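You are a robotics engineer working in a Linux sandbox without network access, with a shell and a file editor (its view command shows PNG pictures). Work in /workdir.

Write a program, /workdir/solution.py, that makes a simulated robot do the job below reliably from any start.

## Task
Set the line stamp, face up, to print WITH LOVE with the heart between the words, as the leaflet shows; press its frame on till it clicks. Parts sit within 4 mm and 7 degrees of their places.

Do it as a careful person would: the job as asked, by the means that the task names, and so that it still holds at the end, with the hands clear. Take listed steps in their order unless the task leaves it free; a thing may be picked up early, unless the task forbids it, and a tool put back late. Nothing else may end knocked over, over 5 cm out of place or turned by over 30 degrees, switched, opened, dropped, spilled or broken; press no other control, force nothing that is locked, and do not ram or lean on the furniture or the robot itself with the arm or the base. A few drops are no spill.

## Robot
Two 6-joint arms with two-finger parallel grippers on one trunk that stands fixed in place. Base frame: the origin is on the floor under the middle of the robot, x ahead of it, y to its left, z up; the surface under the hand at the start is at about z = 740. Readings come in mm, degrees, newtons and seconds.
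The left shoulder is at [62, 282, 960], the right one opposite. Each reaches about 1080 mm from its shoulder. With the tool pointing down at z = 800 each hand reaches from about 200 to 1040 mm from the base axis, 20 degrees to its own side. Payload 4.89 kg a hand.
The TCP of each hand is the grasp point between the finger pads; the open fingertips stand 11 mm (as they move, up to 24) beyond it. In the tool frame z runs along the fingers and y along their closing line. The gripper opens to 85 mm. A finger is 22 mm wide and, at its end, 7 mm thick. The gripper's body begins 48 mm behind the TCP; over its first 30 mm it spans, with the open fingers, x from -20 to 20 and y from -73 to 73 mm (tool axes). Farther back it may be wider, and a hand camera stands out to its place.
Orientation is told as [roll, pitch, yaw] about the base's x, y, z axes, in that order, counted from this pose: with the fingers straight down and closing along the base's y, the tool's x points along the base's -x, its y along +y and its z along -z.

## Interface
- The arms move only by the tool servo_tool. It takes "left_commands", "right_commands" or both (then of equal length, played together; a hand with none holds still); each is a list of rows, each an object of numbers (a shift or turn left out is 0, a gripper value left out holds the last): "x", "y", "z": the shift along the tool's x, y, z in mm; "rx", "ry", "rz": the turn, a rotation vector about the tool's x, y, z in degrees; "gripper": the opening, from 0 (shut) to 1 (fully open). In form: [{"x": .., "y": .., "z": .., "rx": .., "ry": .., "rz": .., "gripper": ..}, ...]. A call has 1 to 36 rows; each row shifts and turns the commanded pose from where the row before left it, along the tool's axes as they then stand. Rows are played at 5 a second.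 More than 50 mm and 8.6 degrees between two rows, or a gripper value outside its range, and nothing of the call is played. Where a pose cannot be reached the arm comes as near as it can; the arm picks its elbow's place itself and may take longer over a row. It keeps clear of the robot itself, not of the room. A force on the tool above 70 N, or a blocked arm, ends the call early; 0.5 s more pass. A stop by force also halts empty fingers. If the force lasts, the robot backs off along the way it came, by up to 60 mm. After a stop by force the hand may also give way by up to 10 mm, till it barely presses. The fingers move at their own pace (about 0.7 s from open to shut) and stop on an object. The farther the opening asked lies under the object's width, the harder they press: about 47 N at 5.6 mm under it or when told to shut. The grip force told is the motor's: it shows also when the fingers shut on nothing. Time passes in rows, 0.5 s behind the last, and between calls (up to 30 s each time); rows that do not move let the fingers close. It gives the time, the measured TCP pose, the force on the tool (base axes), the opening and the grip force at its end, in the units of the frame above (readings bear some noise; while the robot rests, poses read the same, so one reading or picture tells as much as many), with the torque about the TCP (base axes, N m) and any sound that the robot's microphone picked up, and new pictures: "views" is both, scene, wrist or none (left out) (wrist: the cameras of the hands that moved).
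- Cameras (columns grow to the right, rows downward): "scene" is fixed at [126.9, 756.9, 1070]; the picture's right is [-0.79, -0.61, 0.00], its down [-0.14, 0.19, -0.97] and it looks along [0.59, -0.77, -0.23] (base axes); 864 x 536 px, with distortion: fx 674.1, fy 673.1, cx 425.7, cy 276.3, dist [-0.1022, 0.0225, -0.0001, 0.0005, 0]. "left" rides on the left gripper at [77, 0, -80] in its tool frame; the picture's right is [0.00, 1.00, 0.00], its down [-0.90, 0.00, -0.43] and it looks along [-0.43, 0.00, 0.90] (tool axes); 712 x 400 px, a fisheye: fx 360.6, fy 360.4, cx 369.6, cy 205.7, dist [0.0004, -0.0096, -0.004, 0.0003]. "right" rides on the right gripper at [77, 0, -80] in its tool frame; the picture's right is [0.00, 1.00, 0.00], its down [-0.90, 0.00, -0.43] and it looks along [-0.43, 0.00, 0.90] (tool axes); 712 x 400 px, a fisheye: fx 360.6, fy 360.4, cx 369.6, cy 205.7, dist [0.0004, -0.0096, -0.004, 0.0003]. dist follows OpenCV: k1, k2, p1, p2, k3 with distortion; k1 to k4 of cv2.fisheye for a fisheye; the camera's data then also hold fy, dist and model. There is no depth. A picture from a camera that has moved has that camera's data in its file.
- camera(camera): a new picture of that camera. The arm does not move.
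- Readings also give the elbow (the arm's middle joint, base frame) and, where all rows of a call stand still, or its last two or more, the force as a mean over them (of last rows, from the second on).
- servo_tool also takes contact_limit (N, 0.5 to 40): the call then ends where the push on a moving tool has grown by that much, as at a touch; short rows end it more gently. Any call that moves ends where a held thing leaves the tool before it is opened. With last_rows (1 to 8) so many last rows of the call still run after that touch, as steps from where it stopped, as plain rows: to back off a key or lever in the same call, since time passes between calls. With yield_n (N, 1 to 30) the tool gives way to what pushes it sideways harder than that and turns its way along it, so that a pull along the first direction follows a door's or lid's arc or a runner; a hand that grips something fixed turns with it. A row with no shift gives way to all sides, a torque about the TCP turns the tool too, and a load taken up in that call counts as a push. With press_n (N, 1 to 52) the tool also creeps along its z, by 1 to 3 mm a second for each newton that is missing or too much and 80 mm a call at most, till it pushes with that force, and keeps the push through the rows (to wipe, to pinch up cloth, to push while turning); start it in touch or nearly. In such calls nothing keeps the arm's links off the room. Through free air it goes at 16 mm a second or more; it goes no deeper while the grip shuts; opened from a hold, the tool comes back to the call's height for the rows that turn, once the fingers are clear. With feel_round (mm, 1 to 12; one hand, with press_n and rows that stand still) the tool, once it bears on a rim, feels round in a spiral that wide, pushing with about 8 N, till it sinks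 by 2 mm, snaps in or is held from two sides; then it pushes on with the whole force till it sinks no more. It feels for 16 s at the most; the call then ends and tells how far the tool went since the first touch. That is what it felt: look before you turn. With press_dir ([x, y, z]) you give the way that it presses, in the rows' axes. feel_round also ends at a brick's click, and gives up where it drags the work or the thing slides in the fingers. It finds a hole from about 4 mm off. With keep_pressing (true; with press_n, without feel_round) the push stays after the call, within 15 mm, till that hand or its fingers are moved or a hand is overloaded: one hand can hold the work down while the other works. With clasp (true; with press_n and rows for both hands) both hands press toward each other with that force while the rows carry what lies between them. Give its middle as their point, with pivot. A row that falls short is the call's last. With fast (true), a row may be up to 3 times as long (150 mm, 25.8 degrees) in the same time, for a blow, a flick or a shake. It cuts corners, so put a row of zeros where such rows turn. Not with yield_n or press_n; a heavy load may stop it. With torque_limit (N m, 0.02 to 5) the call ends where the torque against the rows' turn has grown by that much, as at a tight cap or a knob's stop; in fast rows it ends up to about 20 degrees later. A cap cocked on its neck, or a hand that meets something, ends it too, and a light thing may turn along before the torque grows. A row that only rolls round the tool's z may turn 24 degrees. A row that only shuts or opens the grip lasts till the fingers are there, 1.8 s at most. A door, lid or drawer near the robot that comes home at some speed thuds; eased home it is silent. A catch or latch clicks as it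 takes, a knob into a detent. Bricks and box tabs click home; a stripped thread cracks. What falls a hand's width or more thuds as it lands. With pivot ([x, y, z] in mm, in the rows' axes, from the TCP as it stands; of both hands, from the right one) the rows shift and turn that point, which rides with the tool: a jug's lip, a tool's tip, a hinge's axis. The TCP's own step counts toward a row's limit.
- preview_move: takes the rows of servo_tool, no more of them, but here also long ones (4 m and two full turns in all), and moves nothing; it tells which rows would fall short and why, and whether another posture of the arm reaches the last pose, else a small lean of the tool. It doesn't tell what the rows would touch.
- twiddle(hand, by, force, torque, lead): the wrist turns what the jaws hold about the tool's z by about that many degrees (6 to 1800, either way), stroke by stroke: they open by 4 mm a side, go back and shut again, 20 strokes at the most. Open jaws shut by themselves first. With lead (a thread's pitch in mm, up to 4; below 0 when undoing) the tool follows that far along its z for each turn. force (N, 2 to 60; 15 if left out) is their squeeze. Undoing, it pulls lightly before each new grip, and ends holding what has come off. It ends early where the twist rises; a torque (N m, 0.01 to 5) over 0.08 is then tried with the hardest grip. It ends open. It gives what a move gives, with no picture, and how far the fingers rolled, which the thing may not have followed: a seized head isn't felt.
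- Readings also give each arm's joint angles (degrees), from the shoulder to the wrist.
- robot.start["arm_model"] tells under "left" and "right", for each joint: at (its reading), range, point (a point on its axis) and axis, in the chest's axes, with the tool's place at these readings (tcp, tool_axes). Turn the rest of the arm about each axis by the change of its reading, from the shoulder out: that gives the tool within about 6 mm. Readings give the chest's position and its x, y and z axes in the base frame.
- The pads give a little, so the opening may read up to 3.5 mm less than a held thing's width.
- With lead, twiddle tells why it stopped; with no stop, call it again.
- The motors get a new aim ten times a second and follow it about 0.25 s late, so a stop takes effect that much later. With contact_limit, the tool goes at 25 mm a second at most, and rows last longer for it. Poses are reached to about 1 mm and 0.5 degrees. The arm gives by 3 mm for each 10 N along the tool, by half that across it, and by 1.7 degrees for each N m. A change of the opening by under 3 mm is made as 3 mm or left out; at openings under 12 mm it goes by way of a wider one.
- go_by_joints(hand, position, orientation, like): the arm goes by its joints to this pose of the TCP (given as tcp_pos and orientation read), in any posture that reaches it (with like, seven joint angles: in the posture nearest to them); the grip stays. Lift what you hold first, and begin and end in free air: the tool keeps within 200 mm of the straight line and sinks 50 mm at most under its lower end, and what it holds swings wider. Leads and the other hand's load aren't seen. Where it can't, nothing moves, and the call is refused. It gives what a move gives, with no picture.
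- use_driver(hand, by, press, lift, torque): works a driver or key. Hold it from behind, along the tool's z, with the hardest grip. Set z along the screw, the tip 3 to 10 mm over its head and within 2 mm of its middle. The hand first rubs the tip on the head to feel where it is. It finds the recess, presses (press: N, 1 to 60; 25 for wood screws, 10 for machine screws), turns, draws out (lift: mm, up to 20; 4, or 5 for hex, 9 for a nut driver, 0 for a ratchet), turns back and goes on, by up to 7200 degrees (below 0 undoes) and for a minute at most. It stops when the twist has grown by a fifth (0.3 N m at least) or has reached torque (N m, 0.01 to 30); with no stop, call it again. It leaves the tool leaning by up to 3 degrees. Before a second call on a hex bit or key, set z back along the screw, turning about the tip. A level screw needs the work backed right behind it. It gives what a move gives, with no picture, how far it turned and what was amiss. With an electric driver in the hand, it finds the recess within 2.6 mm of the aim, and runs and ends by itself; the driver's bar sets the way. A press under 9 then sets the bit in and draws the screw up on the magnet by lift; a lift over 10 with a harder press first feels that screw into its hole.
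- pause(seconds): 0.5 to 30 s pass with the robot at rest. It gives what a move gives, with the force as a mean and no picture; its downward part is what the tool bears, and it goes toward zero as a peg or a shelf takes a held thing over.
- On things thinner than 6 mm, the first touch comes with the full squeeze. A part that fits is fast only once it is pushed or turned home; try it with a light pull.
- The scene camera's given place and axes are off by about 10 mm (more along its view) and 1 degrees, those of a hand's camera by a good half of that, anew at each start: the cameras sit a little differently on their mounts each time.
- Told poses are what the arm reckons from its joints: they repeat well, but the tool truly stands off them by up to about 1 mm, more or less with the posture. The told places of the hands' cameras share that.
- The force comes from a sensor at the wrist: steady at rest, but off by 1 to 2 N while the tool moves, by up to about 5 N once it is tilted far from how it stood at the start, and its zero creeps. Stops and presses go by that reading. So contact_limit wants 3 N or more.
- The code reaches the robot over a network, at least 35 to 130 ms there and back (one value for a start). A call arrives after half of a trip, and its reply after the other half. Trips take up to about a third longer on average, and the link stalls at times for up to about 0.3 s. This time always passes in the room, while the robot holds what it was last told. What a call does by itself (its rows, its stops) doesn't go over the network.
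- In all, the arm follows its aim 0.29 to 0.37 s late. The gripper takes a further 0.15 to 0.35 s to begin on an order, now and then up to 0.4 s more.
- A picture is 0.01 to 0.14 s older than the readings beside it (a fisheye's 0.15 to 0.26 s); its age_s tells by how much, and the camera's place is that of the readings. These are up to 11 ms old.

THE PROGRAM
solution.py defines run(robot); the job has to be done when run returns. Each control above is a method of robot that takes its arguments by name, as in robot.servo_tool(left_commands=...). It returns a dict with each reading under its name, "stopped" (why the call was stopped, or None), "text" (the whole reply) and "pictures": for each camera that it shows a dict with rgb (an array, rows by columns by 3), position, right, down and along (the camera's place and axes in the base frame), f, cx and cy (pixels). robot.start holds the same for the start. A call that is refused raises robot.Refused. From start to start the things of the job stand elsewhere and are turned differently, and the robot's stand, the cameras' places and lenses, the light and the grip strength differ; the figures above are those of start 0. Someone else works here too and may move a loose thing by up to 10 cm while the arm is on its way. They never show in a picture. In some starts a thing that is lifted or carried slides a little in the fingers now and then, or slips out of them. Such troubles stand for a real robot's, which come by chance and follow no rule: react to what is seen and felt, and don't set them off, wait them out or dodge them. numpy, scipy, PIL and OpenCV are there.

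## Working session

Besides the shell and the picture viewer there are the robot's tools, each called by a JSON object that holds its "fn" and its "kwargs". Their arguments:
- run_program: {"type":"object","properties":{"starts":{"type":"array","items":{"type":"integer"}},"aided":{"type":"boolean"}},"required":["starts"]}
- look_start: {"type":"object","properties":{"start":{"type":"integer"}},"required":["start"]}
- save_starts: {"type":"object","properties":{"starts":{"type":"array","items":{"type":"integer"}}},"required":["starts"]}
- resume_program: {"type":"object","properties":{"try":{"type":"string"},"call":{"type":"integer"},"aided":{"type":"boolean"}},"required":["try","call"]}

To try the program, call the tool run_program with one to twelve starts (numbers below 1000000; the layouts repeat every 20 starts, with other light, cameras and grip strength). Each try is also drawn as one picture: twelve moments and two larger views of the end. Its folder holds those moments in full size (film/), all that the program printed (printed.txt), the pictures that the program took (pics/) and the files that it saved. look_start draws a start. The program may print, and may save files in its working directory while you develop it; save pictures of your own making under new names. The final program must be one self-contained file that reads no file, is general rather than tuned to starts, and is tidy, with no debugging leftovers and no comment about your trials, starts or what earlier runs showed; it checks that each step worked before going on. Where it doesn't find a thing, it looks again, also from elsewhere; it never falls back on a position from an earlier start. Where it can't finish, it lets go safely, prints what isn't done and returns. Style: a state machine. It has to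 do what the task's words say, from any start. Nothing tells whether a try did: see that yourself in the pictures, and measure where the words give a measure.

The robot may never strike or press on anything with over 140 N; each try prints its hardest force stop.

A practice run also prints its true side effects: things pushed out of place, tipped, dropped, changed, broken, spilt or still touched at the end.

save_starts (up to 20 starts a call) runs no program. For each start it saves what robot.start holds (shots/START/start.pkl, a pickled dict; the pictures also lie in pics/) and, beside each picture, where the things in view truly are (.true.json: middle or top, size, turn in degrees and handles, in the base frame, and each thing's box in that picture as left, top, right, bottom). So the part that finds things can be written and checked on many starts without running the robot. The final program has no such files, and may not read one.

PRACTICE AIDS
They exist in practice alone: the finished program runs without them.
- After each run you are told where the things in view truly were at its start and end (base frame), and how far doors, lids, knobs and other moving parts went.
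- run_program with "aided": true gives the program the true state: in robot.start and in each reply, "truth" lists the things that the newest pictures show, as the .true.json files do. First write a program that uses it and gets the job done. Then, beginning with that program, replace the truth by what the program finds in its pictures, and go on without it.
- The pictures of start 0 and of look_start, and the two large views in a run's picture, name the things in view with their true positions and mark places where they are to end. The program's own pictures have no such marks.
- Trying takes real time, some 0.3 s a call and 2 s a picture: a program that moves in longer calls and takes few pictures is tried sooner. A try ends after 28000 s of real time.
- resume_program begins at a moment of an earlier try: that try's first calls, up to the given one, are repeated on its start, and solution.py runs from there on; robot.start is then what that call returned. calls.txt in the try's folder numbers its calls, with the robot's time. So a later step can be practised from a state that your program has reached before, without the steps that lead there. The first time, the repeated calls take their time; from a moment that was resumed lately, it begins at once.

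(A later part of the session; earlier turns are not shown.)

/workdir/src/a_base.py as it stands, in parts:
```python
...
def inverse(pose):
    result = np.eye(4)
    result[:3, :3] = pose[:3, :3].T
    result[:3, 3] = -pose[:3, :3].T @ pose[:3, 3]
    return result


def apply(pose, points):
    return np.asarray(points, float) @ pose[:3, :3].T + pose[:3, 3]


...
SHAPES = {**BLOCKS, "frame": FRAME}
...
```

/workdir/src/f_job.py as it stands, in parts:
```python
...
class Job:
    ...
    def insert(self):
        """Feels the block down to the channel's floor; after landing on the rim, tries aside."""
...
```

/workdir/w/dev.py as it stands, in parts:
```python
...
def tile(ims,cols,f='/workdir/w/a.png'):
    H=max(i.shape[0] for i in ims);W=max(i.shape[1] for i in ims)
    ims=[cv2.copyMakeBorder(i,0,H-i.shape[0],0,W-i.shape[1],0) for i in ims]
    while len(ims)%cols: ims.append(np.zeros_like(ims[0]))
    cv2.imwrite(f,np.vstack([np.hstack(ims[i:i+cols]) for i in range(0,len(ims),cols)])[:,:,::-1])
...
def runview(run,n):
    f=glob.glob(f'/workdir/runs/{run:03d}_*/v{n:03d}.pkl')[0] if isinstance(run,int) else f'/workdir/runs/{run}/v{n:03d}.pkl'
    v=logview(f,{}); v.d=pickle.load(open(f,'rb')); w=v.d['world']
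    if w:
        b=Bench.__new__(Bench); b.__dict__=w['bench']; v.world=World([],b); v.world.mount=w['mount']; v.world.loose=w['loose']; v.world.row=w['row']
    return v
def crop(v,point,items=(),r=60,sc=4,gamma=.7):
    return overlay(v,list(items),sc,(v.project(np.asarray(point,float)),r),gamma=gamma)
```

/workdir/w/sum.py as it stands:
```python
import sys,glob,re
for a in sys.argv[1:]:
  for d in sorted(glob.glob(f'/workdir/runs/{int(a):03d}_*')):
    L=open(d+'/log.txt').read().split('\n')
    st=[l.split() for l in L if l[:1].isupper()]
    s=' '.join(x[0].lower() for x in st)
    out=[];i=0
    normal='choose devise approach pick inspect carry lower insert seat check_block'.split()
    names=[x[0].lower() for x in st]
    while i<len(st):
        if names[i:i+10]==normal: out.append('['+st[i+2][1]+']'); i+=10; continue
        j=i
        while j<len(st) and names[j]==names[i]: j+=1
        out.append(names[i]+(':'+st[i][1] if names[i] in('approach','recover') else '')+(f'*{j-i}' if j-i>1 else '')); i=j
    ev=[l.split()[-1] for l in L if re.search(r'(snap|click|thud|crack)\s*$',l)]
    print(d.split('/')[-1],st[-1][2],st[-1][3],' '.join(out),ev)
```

{"fn": "run_program", "kwargs": {"starts": [4,5,6,7], "aided": true}}

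```text
start 4: the program ran to its end; ended at 500 s after 356 calls; force stops 0; side effects: none; picture: runs/019_start4/film.png
truly, at the start (base frame, mm): stamp mount middle [702.0, 107.0, 752.0], turned 32.0 degrees; letter w type block middle [695.0, 298.0, 758.0], turned -8.0 degrees; letter i type block middle [723.0, 212.0, 752.0], turned -179.0 degrees; letter t type block middle [800.0, 348.0, 758.0], turned -92.0 degrees; letter h type block middle [558.0, 450.0, 752.0], turned -124.0 degrees; heart type block middle [597.0, 492.0, 752.0], turned 102.0 degrees; letter l type block middle [743.0, 318.0, 758.0], turned 77.0 degrees; letter o type block middle [827.0, 401.0, 758.0], turned -127.0 degrees; letter v type block middle [573.0, 275.0, 752.0], turned -92.0 degrees; letter e type block middle [665.0, 369.0, 758.0], turned -14.0 degrees; stamp frame middle [668.0, -230.0, 757.0], turned -108.0 degrees; frame rest middle [668.0, -230.0, 746.0], turned -108.0 degrees; type board middle [722.0, 369.0, 743.0], turned -82.0 degrees; line stamp leaflet middle [924.0, -3.0, 873.0], turned -87.0 degrees
truly, at the end (base frame, mm): stamp mount middle [710.0, 112.0, 752.0], turned 32.0 degrees; letter w type block middle [766.0, 148.0, 767.0], turned 32.0 degrees; letter i type block middle [752.0, 139.0, 767.0], turned -148.0 degrees; letter t type block middle [740.0, 131.0, 767.0], turned 32.0 degrees; letter h type block middle [725.0, 122.0, 767.0], turned -148.0 degrees; heart type block middle [709.0, 112.0, 767.0], turned 32.0 degrees; letter l type block middle [695.0, 103.0, 767.0], turned 32.0 degrees; letter o type block middle [681.0, 95.0, 767.0], turned -148.0 degrees; letter v type block middle [665.0, 85.0, 767.0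], turned 32.0 degrees; letter e type block middle [651.0, 76.0, 767.0], turned 32.0 degrees; stamp frame middle [710.0, 112.0, 763.0], turned 32.0 degrees; front panel middle [633.0, -658.0, 779.0], turned 90.0 degrees; end wall middle [725.0, -627.0, 783.0], turned -90.0 degrees; pen divider middle [725.0, -671.0, 779.0], turned -90.0 degrees; panel rack middle [688.0, -737.0, 746.0], turned -90.0 degrees
The stamp is set and its frame has clicked on.

start 5: the program ran to its end; ended at 637 s after 410 calls; force stops 0; side effects: none; picture: runs/019_start5/film.png
truly, at the start (base frame, mm): stamp mount middle [659.0, -118.0, 752.0], turned 89.0 degrees; letter w type block middle [597.0, 133.0, 758.0], turned 2.0 degrees; letter i type block middle [752.0, 275.0, 758.0], turned 11.0 degrees; letter t type block middle [832.0, 338.0, 752.0], turned -144.0 degrees; letter h type block middle [497.0, 286.0, 752.0], turned 136.0 degrees; heart type block middle [491.0, 337.0, 752.0], turned -93.0 degrees; letter l type block middle [609.0, 176.0, 758.0], turned -180.0 degrees; letter o type block middle [741.0, 5.0, 752.0], turned 71.0 degrees; letter v type block middle [628.0, 36.0, 752.0], turned 98.0 degrees; letter e type block middle [689.0, 232.0, 758.0], turned -76.0 degrees; stamp frame middle [593.0, -388.0, 757.0], turned -104.0 degrees; frame rest middle [593.0, -388.0, 746.0], turned -104.0 degrees; type board middle [645.0, 197.0, 743.0], turned -90.0 degrees; line stamp leaflet middle [874.0, -114.0, 873.0], turned -92.0 degrees
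truly, at the end (base frame, mm): stamp mount middle [661.0, -111.0, 752.0], turned 89.0 degrees; letter w type block middle [663.0, -45.0, 767.0], turned 89.0 degrees; letter i type block middle [662.0, -62.0, 767.0], turned 89.0 degrees; letter t type block middle [662.0, -76.0, 767.0], turned 89.0 degrees; letter h type block middle [661.0, -94.0, 767.0], turned -91.0 degrees; heart type block middle [661.0, -113.0, 767.0], turned 89.0 degrees; letter l type block middle [661.0, -130.0, 767.0], turned 89.0 degrees; letter o type block middle [660.0, -146.0, 767.0], turned 89.0 degrees; letter v type block middle [660.0, -164.0, 767.0], turned 89.0 degrees; letter e type block middle [659.0, -180.0, 767.0], turned 89.0 degrees; stamp frame middle [661.0, -111.0, 763.0], turned -91.0 degrees; front panel middle [583.0, -808.0, 779.0], turned 90.0 degrees; end wall middle [675.0, -777.0, 783.0], turned -90.0 degrees; frame rest middle [593.0, -388.0, 746.0], turned -104.0 degrees; pen divider middle [675.0, -821.0, 779.0], turned -90.0 degrees; panel rack middle [638.0, -887.0, 746.0], turned -90.0 degrees
The stamp is set and its frame has clicked on.

start 6: the program ran to its end; ended at 541 s after 351 calls; force stops 0; side effects: none; picture: runs/019_start6/film.png
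truly, at the start (base frame, mm): stamp mount middle [612.0, -4.0, 752.0], turned 170.0 degrees; letter w type block middle [644.0, 279.0, 758.0], turned -62.0 degrees; letter i type block middle [534.0, 71.0, 752.0], turned 155.0 degrees; letter t type block middle [662.0, 133.0, 752.0], turned 33.0 degrees; letter h type block middle [756.0, 484.0, 752.0], turned 164.0 degrees; heart type block middle [877.0, 412.0, 752.0], turned -136.0 degrees; letter l type block middle [595.0, 279.0, 758.0], turned 90.0 degrees; letter o type block middle [489.0, 496.0, 752.0], turned 147.0 degrees; letter v type block middle [601.0, 490.0, 752.0], turned -94.0 degrees; letter e type block middle [604.0, 392.0, 758.0], turned 165.0 degrees; stamp frame middle [549.0, -219.0, 757.0], turned -89.0 degrees; frame rest middle [549.0, -219.0, 746.0], turned -89.0 degrees; line stamp leaflet middle [842.0, -14.0, 873.0], turned -92.0 degrees; type board middle [595.0, 347.0, 743.0], turned -90.0 degrees
truly, at the end (base frame, mm): stamp mount middle [622.0, -5.0, 752.0], turned 170.0 degrees; letter w type block middle [687.0, -17.0, 767.0], turned -10.0 degrees; letter i type block middle [670.0, -14.0, 767.0], turned 170.0 degrees; letter t type block middle [657.0, -12.0, 767.0], turned -10.0 degrees; letter h type block middle [640.0, -8.0, 767.0], turned 170.0 degrees; heart type block middle [621.0, -5.0, 767.0], turned -10.0 degrees; letter l type block middle [604.0, -2.0, 767.0], turned -10.0 degrees; letter o type block middle [588.0, 1.0, 767.0], turned 170.0 degrees; letter v type block middle [571.0, 4.0, 767.0], turned -10.0 degrees; letter e type block middle [555.0, 7.0, 767.0], turned -10.0 degrees; stamp frame middle [622.0, -5.0, 763.0], turned -11.0 degrees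; front panel middle [533.0, -658.0, 779.0], turned 90.0 degrees; end wall middle [625.0, -627.0, 783.0], turned -90.0 degrees; pen divider middle [625.0, -671.0, 779.0], turned -90.0 degrees; panel rack middle [588.0, -737.0, 746.0], turned -90.0 degrees; type board middle [595.0, 347.0, 743.0], turned -90.0 degrees
The stamp is set and its frame has clicked on.

start 7: the program ran to its end; ended at 714 s after 452 calls; force stops 0; side effects: none; picture: runs/019_start7/film.png
truly, at the start (base frame, mm): stamp mount middle [800.0, -170.0, 752.0], turned 70.0 degrees; letter w type block middle [692.0, 236.0, 758.0], turned 94.0 degrees; letter i type block middle [706.0, -45.0, 752.0], turned -161.0 degrees; letter t type block middle [647.0, 296.0, 758.0], turned -45.0 degrees; letter h type block middle [820.0, -1.0, 752.0], turned 131.0 degrees; heart type block middle [743.0, 52.0, 752.0], turned 26.0 degrees; letter l type block middle [793.0, 171.0, 758.0], turned 115.0 degrees; letter o type block middle [681.0, -161.0, 752.0], turned -136.0 degrees; letter v type block middle [681.0, 339.0, 752.0], turned 108.0 degrees; letter e type block middle [775.0, 252.0, 758.0], turned 18.0 degrees; stamp frame middle [738.0, -426.0, 757.0], turned -70.0 degrees; type board middle [745.0, 197.0, 743.0], turned -90.0 degrees; frame rest middle [738.0, -426.0, 746.0], turned -70.0 degrees
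truly, at the end (base frame, mm): stamp mount middle [803.0, -162.0, 752.0], turned 69.0 degrees; letter w type block middle [827.0, -100.0, 767.0], turned 69.0 degrees; letter i type block middle [821.0, -116.0, 767.0], turned -111.0 degrees; letter t type block middle [816.0, -129.0, 767.0], turned 69.0 degrees; letter h type block middle [810.0, -145.0, 767.0], turned -111.0 degrees; heart type block middle [803.0, -163.0, 767.0], turned 69.0 degrees; letter l type block middle [797.0, -179.0, 767.0], turned 69.0 degrees; letter o type block middle [791.0, -194.0, 767.0], turned -111.0 degrees; letter v type block middle [785.0, -211.0, 767.0], turned 69.0 degrees; letter e type block middle [779.0, -227.0, 767.0], turned 70.0 degrees; stamp frame middle [803.0, -162.0, 763.0], turned 69.0 degrees; front panel middle [683.0, -808.0, 779.0], turned 90.0 degrees; frame rest middle [738.0, -426.0, 746.0], turned -70.0 degrees
The stamp is set and its frame has clicked on.
```

```bash
cd /workdir; python w/sum.py 19
```

```text
019_start4 t=495 cpu=40 survey identify*10 puzzle [W] [I] [T] [H] [heart] [L] [O] choose devise approach:V pick inspect recover:V identify*2 puzzle [V] [E] choose check_row devise approach:frame pick inspect carry lower fit_frame press finish wind_up ['snap']
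019_start5 t=633 cpu=67 survey identify*10 puzzle [W] [I] [T] choose devise approach:H pick inspect carry inspect put_down identify*2 puzzle [H] [heart] [L] choose devise approach:O pick inspect carry recover:O identify*2 puzzle*2 choose survey identify*2 puzzle [O] [V] [E] choose check_row devise approach:frame pick inspect carry lower fit_frame press finish wind_up ['snap']
019_start6 t=536 cpu=52 survey identify*10 puzzle [W] [I] [T] [H] [heart] [L] [O] [V] [E] choose check_row devise approach:frame pick inspect carry lower fit_frame press finish wind_up ['snap']
019_start7 t=709 cpu=66 survey identify*10 puzzle choose devise approach:W identify*2 puzzle*2 choose survey identify*2 puzzle [W] [I] choose devise approach:T pick inspect put_down identify*2 puzzle choose devise approach:T recover:T identify puzzle [T] [H] [heart] choose devise approach:L pick inspect put_down identify*2 puzzle [L] [O] choose devise approach:V pick inspect put_down identify*2 puzzle [V] choose devise approach:E pick inspect put_down identify*2 puzzle [E] choose check_row devise approach:frame pick inspect carry lower fit_frame press finish wind_up ['snap']
```

{"fn": "run_program", "kwargs": {"starts": [8,9,10,11,12,13], "aided": true}}

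```text
start 8: the program ran to its end; ended at 640 s after 421 calls; force stops 0; side effects: none; picture: runs/020_start8/film.png
truly, at the start (base frame, mm): stamp mount middle [619.0, -179.0, 752.0], turned -72.0 degrees; letter w type block middle [647.0, 103.0, 758.0], turned 80.0 degrees; letter i type block middle [503.0, -58.0, 752.0], turned -30.0 degrees; letter t type block middle [539.0, -251.0, 752.0], turned 165.0 degrees; letter h type block middle [445.0, 216.0, 752.0], turned -168.0 degrees; heart type block middle [842.0, 109.0, 752.0], turned 87.0 degrees; letter l type block middle [610.0, 168.0, 758.0], turned -144.0 degrees; letter o type block middle [675.0, -56.0, 752.0], turned -12.0 degrees; letter v type block middle [602.0, 316.0, 752.0], turned 140.0 degrees; letter e type block middle [655.0, 160.0, 758.0], turned 117.0 degrees; stamp frame middle [639.0, -437.0, 757.0], turned -116.0 degrees; type board middle [595.0, 147.0, 743.0], turned -90.0 degrees; frame rest middle [639.0, -437.0, 746.0], turned -116.0 degrees; line stamp leaflet middle [864.0, -147.0, 873.0], turned -90.0 degrees
truly, at the end (base frame, mm): stamp mount middle [621.0, -186.0, 752.0], turned -71.0 degrees; letter w type block middle [643.0, -249.0, 767.0], turned -71.0 degrees; letter i type block middle [637.0, -233.0, 767.0], turned -71.0 degrees; letter t type block middle [633.0, -220.0, 767.0], turned -71.0 degrees; letter h type block middle [627.0, -204.0, 767.0], turned 109.0 degrees; heart type block middle [621.0, -186.0, 767.0], turned -71.0 degrees; letter l type block middle [616.0, -170.0, 767.0], turned -71.0 degrees; letter o type block middle [610.0, -154.0, 767.0], turned -71.0 degrees; letter v type block middle [604.0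, -137.0, 767.0], turned -71.0 degrees; letter e type block middle [599.0, -121.0, 767.0], turned -72.0 degrees; stamp frame middle [621.0, -186.0, 763.0], turned 109.0 degrees; front panel middle [533.0, -858.0, 779.0], turned 90.0 degrees; end wall middle [625.0, -827.0, 783.0], turned -90.0 degrees; frame rest middle [639.0, -437.0, 746.0], turned -116.0 degrees; pen divider middle [625.0, -871.0, 779.0], turned -90.0 degrees
The stamp is set and its frame has clicked on.

start 9: the program ran to its end; ended at 586 s after 356 calls; force stops 0; side effects: none; picture: runs/020_start9/film.png
truly, at the start (base frame, mm): stamp mount middle [772.0, -18.0, 752.0], turned -90.0 degrees; letter w type block middle [745.0, 247.0, 758.0], turned -90.0 degrees; letter i type block middle [606.0, 227.0, 752.0], turned -55.0 degrees; letter t type block middle [662.0, 16.0, 752.0], turned -84.0 degrees; letter h type block middle [691.0, 70.0, 752.0], turned -20.0 degrees; heart type block middle [923.0, 336.0, 752.0], turned 158.0 degrees; letter l type block middle [745.0, 179.0, 758.0], turned 90.0 degrees; letter o type block middle [970.0, 179.0, 752.0], turned -86.0 degrees; letter v type block middle [595.0, 113.0, 752.0], turned -44.0 degrees; letter e type block middle [745.0, 315.0, 758.0], turned -90.0 degrees; stamp frame middle [704.0, -335.0, 757.0], turned -79.0 degrees; frame rest middle [704.0, -335.0, 746.0], turned -79.0 degrees; type board middle [745.0, 247.0, 743.0], turned -90.0 degrees
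truly, at the end (base frame, mm): stamp mount middle [771.0, -10.0, 752.0], turned -90.0 degrees; letter w type block middle [771.0, 56.0, 767.0], turned 90.0 degrees; letter i type block middle [771.0, 39.0, 767.0], turned 90.0 degrees; letter t type block middle [771.0, 25.0, 767.0], turned 90.0 degrees; letter h type block middle [771.0, 8.0, 767.0], turned 90.0 degrees; heart type block middle [771.0, -11.0, 767.0], turned 89.0 degrees; letter l type block middle [771.0, -28.0, 767.0], turned 89.0 degrees; letter o type block middle [771.0, -45.0, 767.0], turned 89.0 degrees; letter v type block middle [771.0, -63.0, 767.0], turned 89.0 degrees; letter e type block middle [770.0, -79.0, 767.0], turned 89.0 degrees; stamp frame middle [771.0, -10.0, 763.0], turned 90.0 degrees; front panel middle [683.0, -758.0, 779.0], turned 90.0 degrees
The stamp is set and its frame has clicked on.

start 10: the program ran to its end; ended at 636 s after 391 calls; force stops 0; side effects: none; picture: runs/020_start10/film.png
truly, at the start (base frame, mm): stamp mount middle [719.0, -150.0, 752.0], turned 88.0 degrees; letter w type block middle [739.0, 249.0, 758.0], turned -160.0 degrees; letter i type block middle [859.0, 139.0, 752.0], turned -29.0 degrees; letter t type block middle [614.0, 8.0, 752.0], turned -126.0 degrees; letter h type block middle [807.0, 322.0, 749.0], turned 23.0 degrees; heart type block middle [797.0, -31.0, 752.0], turned 3.0 degrees; letter l type block middle [676.0, 226.0, 758.0], turned -29.0 degrees; letter o type block middle [597.0, -86.0, 752.0], turned 64.0 degrees; letter v type block middle [710.0, 51.0, 752.0], turned -88.0 degrees; letter e type block middle [649.0, 152.0, 758.0], turned -177.0 degrees; stamp frame middle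 [724.0, -409.0, 757.0], turned -101.0 degrees; type board middle [687.0, 205.0, 743.0], turned -85.0 degrees; frame rest middle [724.0, -409.0, 746.0], turned -101.0 degrees; line stamp leaflet middle [928.0, -110.0, 873.0], turned -89.0 degrees
truly, at the end (base frame, mm): stamp mount middle [721.0, -141.0, 752.0], turned 87.0 degrees; letter w type block middle [724.0, -74.0, 767.0], turned 87.0 degrees; letter i type block middle [723.0, -91.0, 767.0], turned -93.0 degrees; letter t type block middle [722.0, -105.0, 767.0], turned 87.0 degrees; letter h type block middle [722.0, -122.0, 767.0], turned -93.0 degrees; heart type block middle [721.0, -141.0, 767.0], turned 87.0 degrees; letter l type block middle [720.0, -158.0, 767.0], turned 87.0 degrees; letter o type block middle [719.0, -175.0, 767.0], turned -93.0 degrees; letter v type block middle [718.0, -193.0, 767.0], turned 87.0 degrees; letter e type block middle [717.0, -209.0, 767.0], turned 87.0 degrees; stamp frame middle [721.0, -141.0, 763.0], turned -93.0 degrees; front panel middle [633.0, -808.0, 779.0], turned 90.0 degrees; end wall middle [725.0, -777.0, 783.0], turned -90.0 degrees; pen divider middle [725.0, -821.0, 779.0], turned -90.0 degrees; frame rest middle [724.0, -409.0, 746.0], turned -101.0 degrees
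The stamp is set and its frame has clicked on.

start 11: the program ran to its end; ended at 615 s after 386 calls; force stops 0; side effects: none; picture: runs/020_start11/film.png
truly, at the start (base frame, mm): stamp mount middle [604.0, -48.0, 752.0], turned 123.0 degrees; letter w type block middle [646.0, 235.0, 758.0], turned -115.0 degrees; letter i type block middle [786.0, 197.0, 752.0], turned 114.0 degrees; letter t type block middle [440.0, 27.0, 752.0], turned -51.0 degrees; letter h type block middle [563.0, 388.0, 752.0], turned 53.0 degrees; heart type block middle [499.0, -109.0, 752.0], turned 149.0 degrees; letter l type block middle [543.0, 233.0, 758.0], turned 73.0 degrees; letter o type block middle [512.0, 92.0, 752.0], turned 127.0 degrees; letter v type block middle [824.0, 242.0, 752.0], turned -116.0 degrees; letter e type block middle [611.0, 298.0, 758.0], turned 124.0 degrees; stamp frame middle [562.0, -378.0, 757.0], turned -94.0 degrees; type board middle [595.0, 247.0, 743.0], turned -90.0 degrees; line stamp leaflet middle [812.0, -96.0, 873.0], turned -90.0 degrees; frame rest middle [562.0, -378.0, 746.0], turned -94.0 degrees
truly, at the end (base frame, mm): stamp mount middle [607.0, -55.0, 752.0], turned 123.0 degrees; letter w type block middle [643.0, -110.0, 767.0], turned -58.0 degrees; letter i type block middle [633.0, -95.0, 767.0], turned 123.0 degrees; letter t type block middle [626.0, -84.0, 767.0], turned -57.0 degrees; letter h type block middle [617.0, -69.0, 767.0], turned -57.0 degrees; heart type block middle [607.0, -53.0, 767.0], turned -57.0 degrees; letter l type block middle [597.0, -39.0, 767.0], turned -57.0 degrees; letter o type block middle [589.0, -25.0, 767.0], turned -57.0 degrees; letter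 v type block middle [579.0, -10.0, 767.0], turned -57.0 degrees; letter e type block middle [570.0, 4.0, 767.0], turned -57.0 degrees; stamp frame middle [607.0, -55.0, 763.0], turned -58.0 degrees; front panel middle [533.0, -758.0, 779.0], turned 90.0 degrees; end wall middle [625.0, -727.0, 783.0], turned -90.0 degrees; pen divider middle [625.0, -771.0, 779.0], turned -90.0 degrees; frame rest middle [562.0, -378.0, 746.0], turned -94.0 degrees; panel rack middle [588.0, -837.0, 746.0], turned -90.0 degrees
The stamp is set and its frame has clicked on.

start 12: the program ran to its end; ended at 930 s after 579 calls; force stops 0; side effects: none; picture: runs/020_start12/film.png
truly, at the start (base frame, mm): stamp mount middle [743.0, -31.0, 752.0], turned -179.0 degrees; letter w type block middle [756.0, 231.0, 758.0], turned -54.0 degrees; letter i type block middle [730.0, 31.0, 752.0], turned -61.0 degrees; letter t type block middle [773.0, 64.0, 752.0], turned 172.0 degrees; letter h type block middle [599.0, 318.0, 752.0], turned 129.0 degrees; heart type block middle [688.0, 46.0, 752.0], turned 9.0 degrees; letter l type block middle [802.0, 178.0, 758.0], turned 144.0 degrees; letter o type block middle [594.0, 208.0, 752.0], turned -79.0 degrees; letter v type block middle [588.0, 267.0, 752.0], turned -149.0 degrees; letter e type block middle [738.0, 287.0, 758.0], turned 19.0 degrees; stamp frame middle [695.0, -349.0, 757.0], turned -58.0 degrees; type board middle [745.0, 247.0, 743.0], turned -90.0 degrees; frame rest middle [695.0, -349.0, 746.0], turned -58.0 degrees
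truly, at the end (base frame, mm): stamp mount middle [746.0, -31.0, 752.0], turned -179.0 degrees; letter w type block middle [813.0, -30.0, 767.0], turned 1.0 degrees; letter i type block middle [796.0, -30.0, 767.0], turned 1.0 degrees; letter t type block middle [782.0, -31.0, 767.0], turned 1.0 degrees; letter h type block middle [765.0, -31.0, 767.0], turned -179.0 degrees; heart type block middle [745.0, -32.0, 767.0], turned 1.0 degrees; letter l type block middle [719.0, 120.0, 751.0], turned 47.0 degrees; letter o type block middle [596.0, 56.0, 752.0], turned 0.0 degrees; letter v type block middle [588.0, 267.0, 752.0], turned -149.0 degrees; letter e type block middle [738.0, 287.0, 758.0], turned 19.0 degrees; stamp frame middle [695.0, -349.0, 757.0], turned -58.0 degrees; front panel middle [683.0, -758.0, 779.0], turned 90.0 degrees; end wall middle [775.0, -727.0, 783.0], turned -90.0 degrees; pen divider middle [775.0, -771.0, 779.0], turned -90.0 degrees
Not done (fetching L: no success in 20 tries). Still to be set: L, O, V, E, frame.

start 13: the program ran to its end; ended at 614 s after 383 calls; force stops 0; side effects: none; picture: runs/020_start13/film.png
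truly, at the start (base frame, mm): stamp mount middle [703.0, -208.0, 752.0], turned 24.0 degrees; letter w type block middle [712.0, 164.0, 758.0], turned 35.0 degrees; letter i type block middle [850.0, 219.0, 752.0], turned 54.0 degrees; letter t type block middle [799.0, 267.0, 756.0], turned 15.0 degrees; letter h type block middle [727.0, -8.0, 752.0], turned 68.0 degrees; heart type block middle [607.0, 167.0, 758.0], turned -122.0 degrees; letter l type block middle [711.0, 97.0, 758.0], turned 11.0 degrees; letter o type block middle [543.0, -99.0, 752.0], turned -3.0 degrees; letter v type block middle [919.0, 139.0, 752.0], turned 104.0 degrees; letter e type block middle [695.0, 215.0, 758.0], turned -90.0 degrees; stamp frame middle [735.0, -427.0, 757.0], turned -60.0 degrees; frame rest middle [735.0, -427.0, 746.0], turned -60.0 degrees; type board middle [695.0, 147.0, 743.0], turned -90.0 degrees; line stamp leaflet middle [959.0, -211.0, 873.0], turned -88.0 degrees
truly, at the end (base frame, mm): stamp mount middle [710.0, -205.0, 752.0], turned 23.0 degrees; letter w type block middle [771.0, -179.0, 767.0], turned 23.0 degrees; letter i type block middle [755.0, -186.0, 767.0], turned -157.0 degrees; letter t type block middle [743.0, -192.0, 767.0], turned 23.0 degrees; letter h type block middle [727.0, -198.0, 767.0], turned 23.0 degrees; heart type block middle [709.0, -206.0, 767.0], turned 23.0 degrees; letter l type block middle [694.0, -212.0, 767.0], turned 23.0 degrees; letter o type block middle [678.0, -218.0, 767.0], turned 23.0 degrees; letter v type block middle [662.0, -225.0, 767.0], turned 23.0 degrees; letter e type block middle [646.0, -232.0, 767.0], turned 23.0 degrees; stamp frame middle [710.0, -205.0, 763.0], turned 23.0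 degrees; front panel middle [633.0, -858.0, 779.0], turned 90.0 degrees; end wall middle [725.0, -827.0, 783.0], turned -90.0 degrees; frame rest middle [735.0, -427.0, 746.0], turned -60.0 degrees
The stamp is set and its frame has clicked on.
```

```bash
cd /workdir; python w/sum.py 20; grep -n "^[A-Z]" runs/020_start12/log.txt | sed -n 60,140p
```

```text
020_start10 t=632 cpu=60 survey identify*10 puzzle*2 [W] choose devise approach:I pick inspect put_down identify*2 puzzle [I] [T] choose devise approach:H pick inspect put_down identify*2 puzzle*2 choose devise approach:H pick inspect put_down identify*2 puzzle [H] [heart] [L] [O] [V] [E] choose check_row devise approach:frame pick inspect carry lower fit_frame press finish wind_up ['snap']
020_start11 t=610 cpu=58 survey identify*10 puzzle [W] [I] [T] [H] [heart] choose devise approach:L identify*2 puzzle*2 choose survey identify*2 puzzle [L] [O] [V] [E] choose check_row devise approach:frame pick inspect carry lower fit_frame press finish wind_up ['snap']
020_start12 t=925 cpu=83 survey identify*10 puzzle [W] [I] [T] [H] choose devise approach:heart pick inspect carry lower withdraw inspect carry lower insert seat check_block choose devise approach:L pick inspect carry recover:L identify*2 puzzle*2 choose survey identify*2 puzzle*2 choose devise approach:O pick inspect put_down recover:O identify*2 puzzle*2 choose devise approach:O pick inspect put_down identify*2 puzzle choose devise approach:O pick inspect put_down identify*2 puzzle choose devise approach:O pick inspect put_down identify*2 puzzle choose devise approach:O pick inspect put_down identify*2 puzzle choose devise approach:O pick inspect put_down identify*2 puzzle choose devise approach:O pick inspect put_down identify*2 puzzle choose devise approach:O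 pick inspect put_down identify*2 puzzle choose devise approach:O pick inspect put_down identify*2 puzzle choose devise approach:O pick inspect put_down identify*2 puzzle choose devise approach:O pick inspect put_down identify*2 puzzle choose devise approach:O pick inspect put_down identify*2 puzzle choose devise approach:O pick inspect put_down identify*2 puzzle choose devise approach:O pick inspect put_down identify*2 puzzle choose devise approach:O pick inspect put_down recover:O identify*2 puzzle choose devise approach:O pick inspect put_down identify*2 puzzle choose devise approach:O pick inspect put_down identify*2 puzzle choose devise approach:O pick inspect put_down identify*2 puzzle choose devise approach:O pick inspect put_down identify*2 puzzle choose devise wind_up []
020_start13 t=610 cpu=68 survey identify*10 puzzle*2 [W] choose devise approach:I pick inspect put_down identify*2 puzzle [I] choose devise approach:T pick inspect put_down identify*2 puzzle [T] [H] [heart] [L] [O] [V] [E] choose check_row devise approach:frame pick inspect carry lower fit_frame press finish wind_up ['snap']
020_start8 t=636 cpu=75 survey identify*10 puzzle*2 identify*3 puzzle*2 identify*2 puzzle*2 identify*2 puzzle*2 identify*2 puzzle*2 identify*2 puzzle*2 identify*2 puzzle*2 choose survey identify*2 puzzle [W] [I] [T] [H] choose devise approach:heart pick inspect put_down identify*2 puzzle [heart] [L] [O] [V] [E] choose check_row devise approach:frame pick inspect carry lower fit_frame press finish wind_up ['snap']
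020_start9 t=580 cpu=57 survey identify*10 puzzle [W] [I] [T] [H] [heart] [L] choose devise approach:O pick inspect put_down identify*2 puzzle [O] [V] [E] choose check_row devise approach:frame pick inspect carry lower fit_frame press finish wind_up ['snap']
266:WITHDRAW heart t=279 cpu=35
268:INSPECT heart t=282 cpu=35
272:CARRY heart t=283 cpu=36
278:LOWER heart t=286 cpu=37
285:INSERT heart t=291 cpu=38
289:SEAT heart t=298 cpu=38
295:CHECK_BLOCK heart t=304 cpu=38
300:CHOOSE heart t=306 cpu=39
301:DEVISE heart t=306 cpu=39
302:APPROACH L t=306 cpu=39
306:PICK L t=312 cpu=39
311:INSPECT L t=319 cpu=39
314:CARRY L t=320 cpu=39
316:RECOVER L t=323 cpu=39
319:IDENTIFY L t=326 cpu=39
323:IDENTIFY L t=330 cpu=39
324:PUZZLE L t=330 cpu=39
326:PUZZLE L t=330 cpu=40
327:CHOOSE L t=330 cpu=40
328:SURVEY L t=330 cpu=40
349:IDENTIFY L t=360 cpu=45
353:IDENTIFY L t=369 cpu=46
354:PUZZLE L t=369 cpu=46
359:PUZZLE L t=378 cpu=49
360:CHOOSE L t=378 cpu=49
361:DEVISE L t=378 cpu=49
362:APPROACH O t=378 cpu=50
366:PICK O t=384 cpu=50
371:INSPECT O t=391 cpu=50
375:PUT_DOWN O t=392 cpu=51
377:RECOVER O t=395 cpu=51
380:IDENTIFY O t=398 cpu=51
384:IDENTIFY O t=402 cpu=51
385:PUZZLE O t=402 cpu=51
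390:PUZZLE O t=407 cpu=55
391:CHOOSE O t=407 cpu=55
392:DEVISE O t=407 cpu=55
393:APPROACH O t=407 cpu=56
397:PICK O t=419 cpu=56
402:INSPECT O t=426 cpu=56
406:PUT_DOWN O t=427 cpu=57
412:IDENTIFY O t=449 cpu=57
416:IDENTIFY O t=459 cpu=58
417:PUZZLE O t=459 cpu=58
418:CHOOSE O t=459 cpu=58
419:DEVISE O t=459 cpu=58
420:APPROACH O t=459 cpu=58
424:PICK O t=467 cpu=58
429:INSPECT O t=474 cpu=58
432:PUT_DOWN O t=474 cpu=58
438:IDENTIFY O t=489 cpu=59
442:IDENTIFY O t=491 cpu=59
443:PUZZLE O t=491 cpu=59
444:CHOOSE O t=491 cpu=59
445:DEVISE O t=491 cpu=59
446:APPROACH O t=491 cpu=60
450:PICK O t=494 cpu=60
455:INSPECT O t=501 cpu=60
458:PUT_DOWN O t=502 cpu=60
464:IDENTIFY O t=512 cpu=60
468:IDENTIFY O t=514 cpu=61
469:PUZZLE O t=514 cpu=61
470:CHOOSE O t=514 cpu=61
471:DEVISE O t=514 cpu=61
472:APPROACH O t=514 cpu=61
476:PICK O t=522 cpu=61
481:INSPECT O t=529 cpu=61
484:PUT_DOWN O t=530 cpu=61
490:IDENTIFY O t=544 cpu=62
494:IDENTIFY O t=546 cpu=62
495:PUZZLE O t=546 cpu=62
496:CHOOSE O t=546 cpu=62
497:DEVISE O t=546 cpu=62
498:APPROACH O t=546 cpu=62
502:PICK O t=550 cpu=63
507:INSPECT O t=556 cpu=63
510:PUT_DOWN O t=557 cpu=63
516:IDENTIFY O t=568 cpu=63
520:IDENTIFY O t=570 cpu=64
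521:PUZZLE O t=570 cpu=64
522:CHOOSE O t=570 cpu=64
```

```bash
cd /workdir; sed -n 300,412p runs/020_start12/log.txt | cut -c1-220
```

```text
CHOOSE heart t=306 cpu=39
DEVISE heart t=306 cpu=39
APPROACH L t=306 cpu=39
   mv l 18 [807.7 173.3 816.8] err [ 0.61  0.07 -0.19 -0.   -0.1   0.07] op 28.8 sq 0 F [-0.4  0.1  1.1]   
   view 46 left
   fit L 0.78/143 [802.2 178.5 745.7 143.6   0. ] moved [ 1.37 -0.91  0.    0.    0.   -0.29]
PICK L t=312 cpu=39
   mv l 1 [806.6 175.5 808.1] err [-0.2  -0.17  0.51  0.1  -0.1  -0.11] op 28.8 sq 0 F [ 0.2 -0.2  0.7]   
   mv l 7 [806.3 175.3 781.5] err [-0.33  0.17  0.11 -0.2   0.3  -0.11] op 28.8 sq 0 F [-0.1 -0.5  1.1] 7.0  
   mv l 0 [806.3 175.3 781.5] err  op 18.8 sq 34 F [-0.4 -0.1  1.1]   
   mv l 4 [806.3 175.8 823.5] err [-0.3 -0.4 -0.  -0.   0.  -0. ] op 18.8 sq 34 F [-0.2  0.5 -0.1]   
INSPECT L t=319 cpu=39
   view 47 left
   fit L 0.75/90 [802.1 178.8 788.3 143.7   0.2] moved [ 0.  -0.   0.1 -0.  -0.   0. ]
CARRY L t=320 cpu=39
   mv l 18 [755.   50.9 822.7] err [-35.69  82.36  -0.2   -0.13  -0.12 -56.99] op 13.5 sq 0 F [0.5 0.4 0.4]  stopped in row 11 (left hand): the held thing left the tool; the comma 
RECOVER L t=323 cpu=39
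   mv l 0 [755.1  51.1 823. ] err  op 28.8 sq 0 F [0.6 0.4 0.6]   
   mv l 3 [755.3  50.8 858.4] err [ 0.15 -0.14 -0.4  -0.    0.   -0.  ] op 28.8 sq 0 F [-0.4  0.5  0.4]   
IDENTIFY L t=326 cpu=39
   mv l 8 [811.7  55.  836.3] err [ 0.06 -0.5   1.16 -0.1   0.2   0.1 ] op 28.8 sq 0 F [-1.2 -0.2  0.5]   
   view 48 left
   read [] 
IDENTIFY L t=330 cpu=39
PUZZLE L t=330 cpu=39
   read [] 
PUZZLE L t=330 cpu=40
CHOOSE L t=330 cpu=40
SURVEY L t=330 cpu=40
   mv l 13 [ 493.2  400.  1058.9] err [ 1.63  0.    1.34  0.29 -0.4   0.1 ] op 84.8 sq 0 F [-0.6  0.4  1. ]   
   view 49 left
   mv l 6 [ 715.2  400.4 1058.2] err [-0.45  0.4   1.75 -0.16  0.3  -0.3 ] op 84.8 sq 0 F [-1.5  0.7  0.7]   
   view 50 left
   mv l 6 [ 714.9  180.3 1060.6] err [ 0.18  0.3  -0.58  0.07  0.    0.2 ] op 84.8 sq 0 F [-0.7  0.8  0.8]   
   view 51 left
   mv l 6 [ 495.   139.4 1059.4] err [-0.08 -0.6   0.59  0.13 -0.   -0.2 ] op 84.8 sq 0 F [ 0.  -0.7  0.8]   
   view 52 left
   mv l 12 [ 431.3  600.2 1021.7] err [-1.3  0.2 -1.7 -0.1 -0.   0.1] op 84.8 sq 0 F [-0.6 -0.6  0.5]   
   mv r 6 [ 494.4 -400.5 1059.9] err [ 0.58 -0.5   0.18  0.19 -0.2   0.1 ] op 85.2 sq 0 F [ 0.1 -2.1 -0.6]   
   view 53 right
   mv r 6 [ 714.9 -399.3 1059.1] err [-0.03  0.7   0.91  0.2   0.2  -0.  ] op 85.2 sq 0 F [-0.7 -0.6  0.3]   
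   view 54 right
   mv r 6 [ 714.2 -179.8 1061.1] err [ 0.95  0.2  -0.98 -0.2  -0.1  -0.  ] op 85.2 sq 0 F [ 0.  -1.9 -0.6]   
   view 55 right
   mv r 6 [ 494.7 -140.6 1060.6] err [ 0.38 -0.6  -0.55 -0.03  0.1  -0.49] op 85.2 sq 0 F [ 0.5  0.1 -0.2]   
   view 56 right
   fit frame 0.78/2316 [ 694.4 -350.4  753.   121.9    0. ] moved [ 0.03  0.75 -0.   -0.   -0.   -1.11]
   fit frame 0.79/2315 [ 694.6 -350.4  752.5  121.9    1.1] moved [-0.12 -0.17 -0.49 -1.07 -0.17  0.02]
   fit mount 0.70/3573 [746.6 -32.3 740.    1.1   0. ] moved [ 1.6   0.2  -0.01 -0.   -0.    1.07]
IDENTIFY L t=360 cpu=45
   mv r 12 [769.3 116.4 829.4] err [-1.52 -1.38  0.55 -0.1   0.1   0.3 ] op 28.8 sq 0 F [ 0.4 -1.1 -1. ]   
   view 57 right
   read [('V', 0.36, 7), ('V', 0.34, 7), ('L', 0.32, 0), ('L', 0.32, 0), ('E', 0.24, 0)] [ 719.5  122.4  746.1 -134.8    7.4]
IDENTIFY L t=369 cpu=46
PUZZLE L t=369 cpu=46
   read [('L', 0.84, 103), ('L', 0.84, 103), ('L', 0.64, 180), ('L', 0.64, 180), ('L', 0.5, 92)] [ 710.6  127.3  753.3 -133.1  102.8]
   mv r 24 [732.2 106.9 815.2] err [-0.22  0.09 -0.22 -0.15  0.26 -0.13] op 28.8 sq 0 F [ 0.1 -1.5  0.1]   
   view 58 right
   read [('L', 0.75, 103), ('L', 0.75, 103), ('L', 0.62, 103), ('L', 0.62, 103), ('L', 0.52, 172)] [710.6 127.3 753.2  47.8 103.1]
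PUZZLE L t=378 cpu=49
CHOOSE L t=378 cpu=49
DEVISE L t=378 cpu=49
APPROACH O t=378 cpu=50
   mv r 11 [594.5 207.3 814. ] err [ 0.15 -0.08 -0.14 -0.1  -0.2   0.24] op 28.8 sq 0 F [ 0.5 -0.8 -0.5]   
   view 59 right
   fit O 0.68/179 [594.8 207.1 739.7 100.7   0. ] moved [-0.38 -0.32 -0.   -0.   -0.   -0.16]
PICK O t=384 cpu=50
   mv r 1 [594.7 207.5 805.6] err [-0.39  0.    0.26 -0.    0.3   0.08] op 28.8 sq 0 F [ 0.  -0.9 -1. ]   
   mv r 7 [594.4 207.5 779.3] err [-0.45  0.3  -0.44 -0.1  -0.1  -0.32] op 28.8 sq 0 F [ 0.5 -0.9 -0.4] 7.0  
   mv r 0 [594.3 207.5 779.1] err  op 18.8 sq 35 F [ 0.2 -0.5 -0.1]   
   mv r 5 [594.4 207.3 827.2] err [ 0.22 -0.06 -0.1   0.1  -0.    0.  ] op 18.8 sq 35 F [ 0.2 -0.6 -1.2]   
INSPECT O t=391 cpu=50
   view 60 right
   fit O 0.44/126 [594.6 206.9 788.1 101.    0.2] moved [-0.   -0.23  0.53  0.    0.   -0.  ]
   fit O 0.27/126 [592.5 215.  784.9 100.9  20. ] moved [  3.55   0.27  -3.69  -0.   -10.     0.  ]
PUT_DOWN O t=392 cpu=51
   mv r 14 [595.8 145.2 826.6] err [  0.35  89.27 -12.03   0.03  -0.2  -59.8 ] op 13.2 sq 0 F [-0.5  0.2 -1.3]  stopped in row 6 (right hand): the held thing left the tool; the comma 
RECOVER O t=395 cpu=51
   mv r 0 [595.8 145.2 826.7] err  op 29.2 sq 0 F [-0.5  0.2 -1.2]   
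   mv r 3 [595.7 145.1 862.5] err [ 0.01 -0.15 -0.8   0.   -0.    0.  ] op 29.2 sq 0 F [ 0.2 -0.2 -0.6]   
IDENTIFY O t=398 cpu=51
   mv r 8 [648.7 140.1 829. ] err [-0.01  0.15  0.95  0.1   0.2  -0.2 ] op 29.2 sq 0 F [-0.6 -0.8 -0.9]   
   view 61 right
   read [('V', 0.34, 3), ('L', 0.29, 12), ('L', 0.29, 12), ('O', 0.22, 0), ('O', 0.22, 0)] [589.3 147.9 750.1 168.1   2.5]
IDENTIFY O t=402 cpu=51
PUZZLE O t=402 cpu=51
   read [('O', 0.67, 90), ('O', 0.66, 90), ('O', 0.66, 97), ('O', 0.65, 97), ('O', 0.41, 156)] [592.8 160.3 749.5 -23.9  90. ]
   mv r 10 [601.8 143.3 815.1] err [-0.25  0.4  -0.07  0.16 -0.36  0.08] op 29.2 sq 0 F [ 0.1 -1.   0.1]   
   view 62 right
   read [('O', 0.59, 90), ('O', 0.59, 90), ('O', 0.58, 90), ('O', 0.58, 90), ('O', 0.46, 91)] [ 592.7  160.   749.5 -177.    90. ]
PUZZLE O t=407 cpu=55
CHOOSE O t=407 cpu=55
DEVISE O t=407 cpu=55
APPROACH O t=407 cpu=56
   mv r 32 [580.  100.8 792.5] err [ 0.57  0.61 -0.34 -0.08 -0.3   0.08] op 29.2 sq 0 F [-0.9 -0.6 -1.4]   
   view 63 right
   fit O 0.62/156 [592.4 160.1 749.5 -92.   90. ] moved [ 0.    0.29 -0.1   0.71  0.   -0.  ]
PICK O t=419 cpu=56
   mv r 1 [580.6 106.  785.3] err [-0.92 -0.34  0.36  0.06  0.    0.44] op 29.2 sq 0 F [-0.1 -0.8 -0.6]   
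   mv r 7 [585.4 124.9 767.8] err [ 0.48  0.43 -0.49  0.1   0.3  -0.19] op 29.2 sq 0 F [-0.3 -0.7 -1.1] 7.0  
   mv r 0 [585.4 124.9 767.8] err  op 18.8 sq 36 F [-0.2 -0.7 -1.1]   
   mv r 5 [585.  125.  815.4] err [-0.27 -0.41  0.29 -0.    0.   -0.  ] op 18.8 sq 37 F [-0.7 -0.3 -1.6]   
INSPECT O t=426 cpu=56
   view 64 right
   fit O 0.44/104 [592.4 160.1 797.6 168.2  90. ] moved [ 0.07 -0.09  0.07 -0.   -0.   -0.  ]
   fit O 0.52/77 [ 591.7  159.6  808.4 -102.   110. ] moved [ 15.15   0.53   1.64  -0.   -30.     0.  ]
PUT_DOWN O t=427 cpu=57
   mv r 55 [614.1  55.7 812.3] err [-0.39  0.09 -0.64 -0.3  -0.1  -0.  ] op 18.8 sq 36 F [ 0.8 -2.5 -0.3]   
   mv r 11 [613.7  55.6 779.9] err [ 0.24  0.39  0.65 -0.    0.1   0.  ] op 18.8 sq 36 F [ 0.5 -2.2 -0.1] 5.0  
   mv r 9 [613.9  55.7 776.9] err [-3.77  0.31 -3.77  0.1  -0.1  -0.  ] op 18.8 sq 36 F [ 0.6 -2.2 -0.7] 4 stopped in row 8 (right hand): the force on the tool changed by as muc 
   mv r 0 [613.9  55.7 776.8] err  op 28.8 sq 0 F [ 1.1 -1.8 -0.8]   
   mv r 3 [638.7  56.1 801.9] err [-0.03 -0.28 -0.29 -0.   -0.    0.  ] op 28.8 sq 0 F [ 0.  -1.7 -0.2]   
IDENTIFY O t=449 cpu=57
```

```bash
cd /workdir; cat w/t15.py; cat > w/t20.py <<'E'
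import sys; sys.path.insert(0,'/workdir/w')
from dev import *
ims=[]
for n in (47,60,64,58):
    v=runview('020_start12',n); g=v.d['grasp']
    if g:
        pose=v.tool@inverse(g[0]); sh=SHAPES[v.d['part']]
        ims+= [crop(v,apply(pose,sh.middle),[],60,4),crop(v,apply(pose,sh.middle),[(sh,pose)],60,4)]
    else: ims+=[crop(v,[719,120,751],[],60,4)]
tile(ims,4)
E
python w/t20.py
```

```text
exec(open('/workdir/w/dev.py').read())
LY={3:'V',10:'H',14:'I',16:'H'}
for s in map(int,sys.argv[1:]):
    w,T=fake_world(s); act=w.hands[0]; out=[]; t0=time.time()
    if s in LY:
        n=LY[s]; p=w.loose[n]; w.loose[n]=resting(BLOCKS[n],turn(z=heading(p[:3,0]))@ON_SIDE[0],np.r_[p[:2,3],w.bench.height_at(p[:3,3])])
    for n,p in w.loose.items():
        vp=w.viewpoint(act,p[:3,3]+[0,0,12],30)
        if vp is None: out.append(f'NOVIEW {n}')
        else:
            ob=slope((lambda d:d/norm(d))((vp[1]@vp[0].camera)[:3,3]-p[:3,3]-[0,0,12]))
            if ob>15: out.append(f'(view {n} {ob:.0f})')
    for n in ORDER+['frame']:
        txt=n+':'
        for it in range(5):
            pl=w.plan(n,act)
            if pl is None: txt+='FAIL'; break
            act=h=pl.hand; P=w.loose[n]; tool=P@pl.grasp.tool; txt+=h.name[0]
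            if w.route(h,backed_off(tool),30) is None: txt+='!route'
            h.pose=tool; done=False
            for v in variants(n,P):
                g=Grasp(inverse(v)@tool,pl.grasp.width); place=w.setting_place(h,n,g) if can_set(n,g) else None
                if place is not None: done=True; break
            if not done:
                g=pl.grasp; place=w.staging_place(h,n,g,P); txt+=f'[{slope(-tool[:3,2]):.0f}/{slope(-(place@g.tool)[:3,2]):.0f} w{g.width:.0f}]'
            r=w.route(h,raised(place@g.tool,30),g.width,apply(inverse(g.tool),SHAPES[n].hull))
            if r is None: txt+='!route2'
            elif max(q[2,3] for q in r)>850: txt+=f'^{max(q[2,3] for q in r):.0f}'
            h.pose=raised(place@g.tool,40)
            if done: w.row[n]=inverse(w.mount)@place; del w.loose[n]; break
            w.loose[n]=place
        out.append(txt)
    print(s,' '.join(out),'%.0fs'%(time.time()-t0))
```

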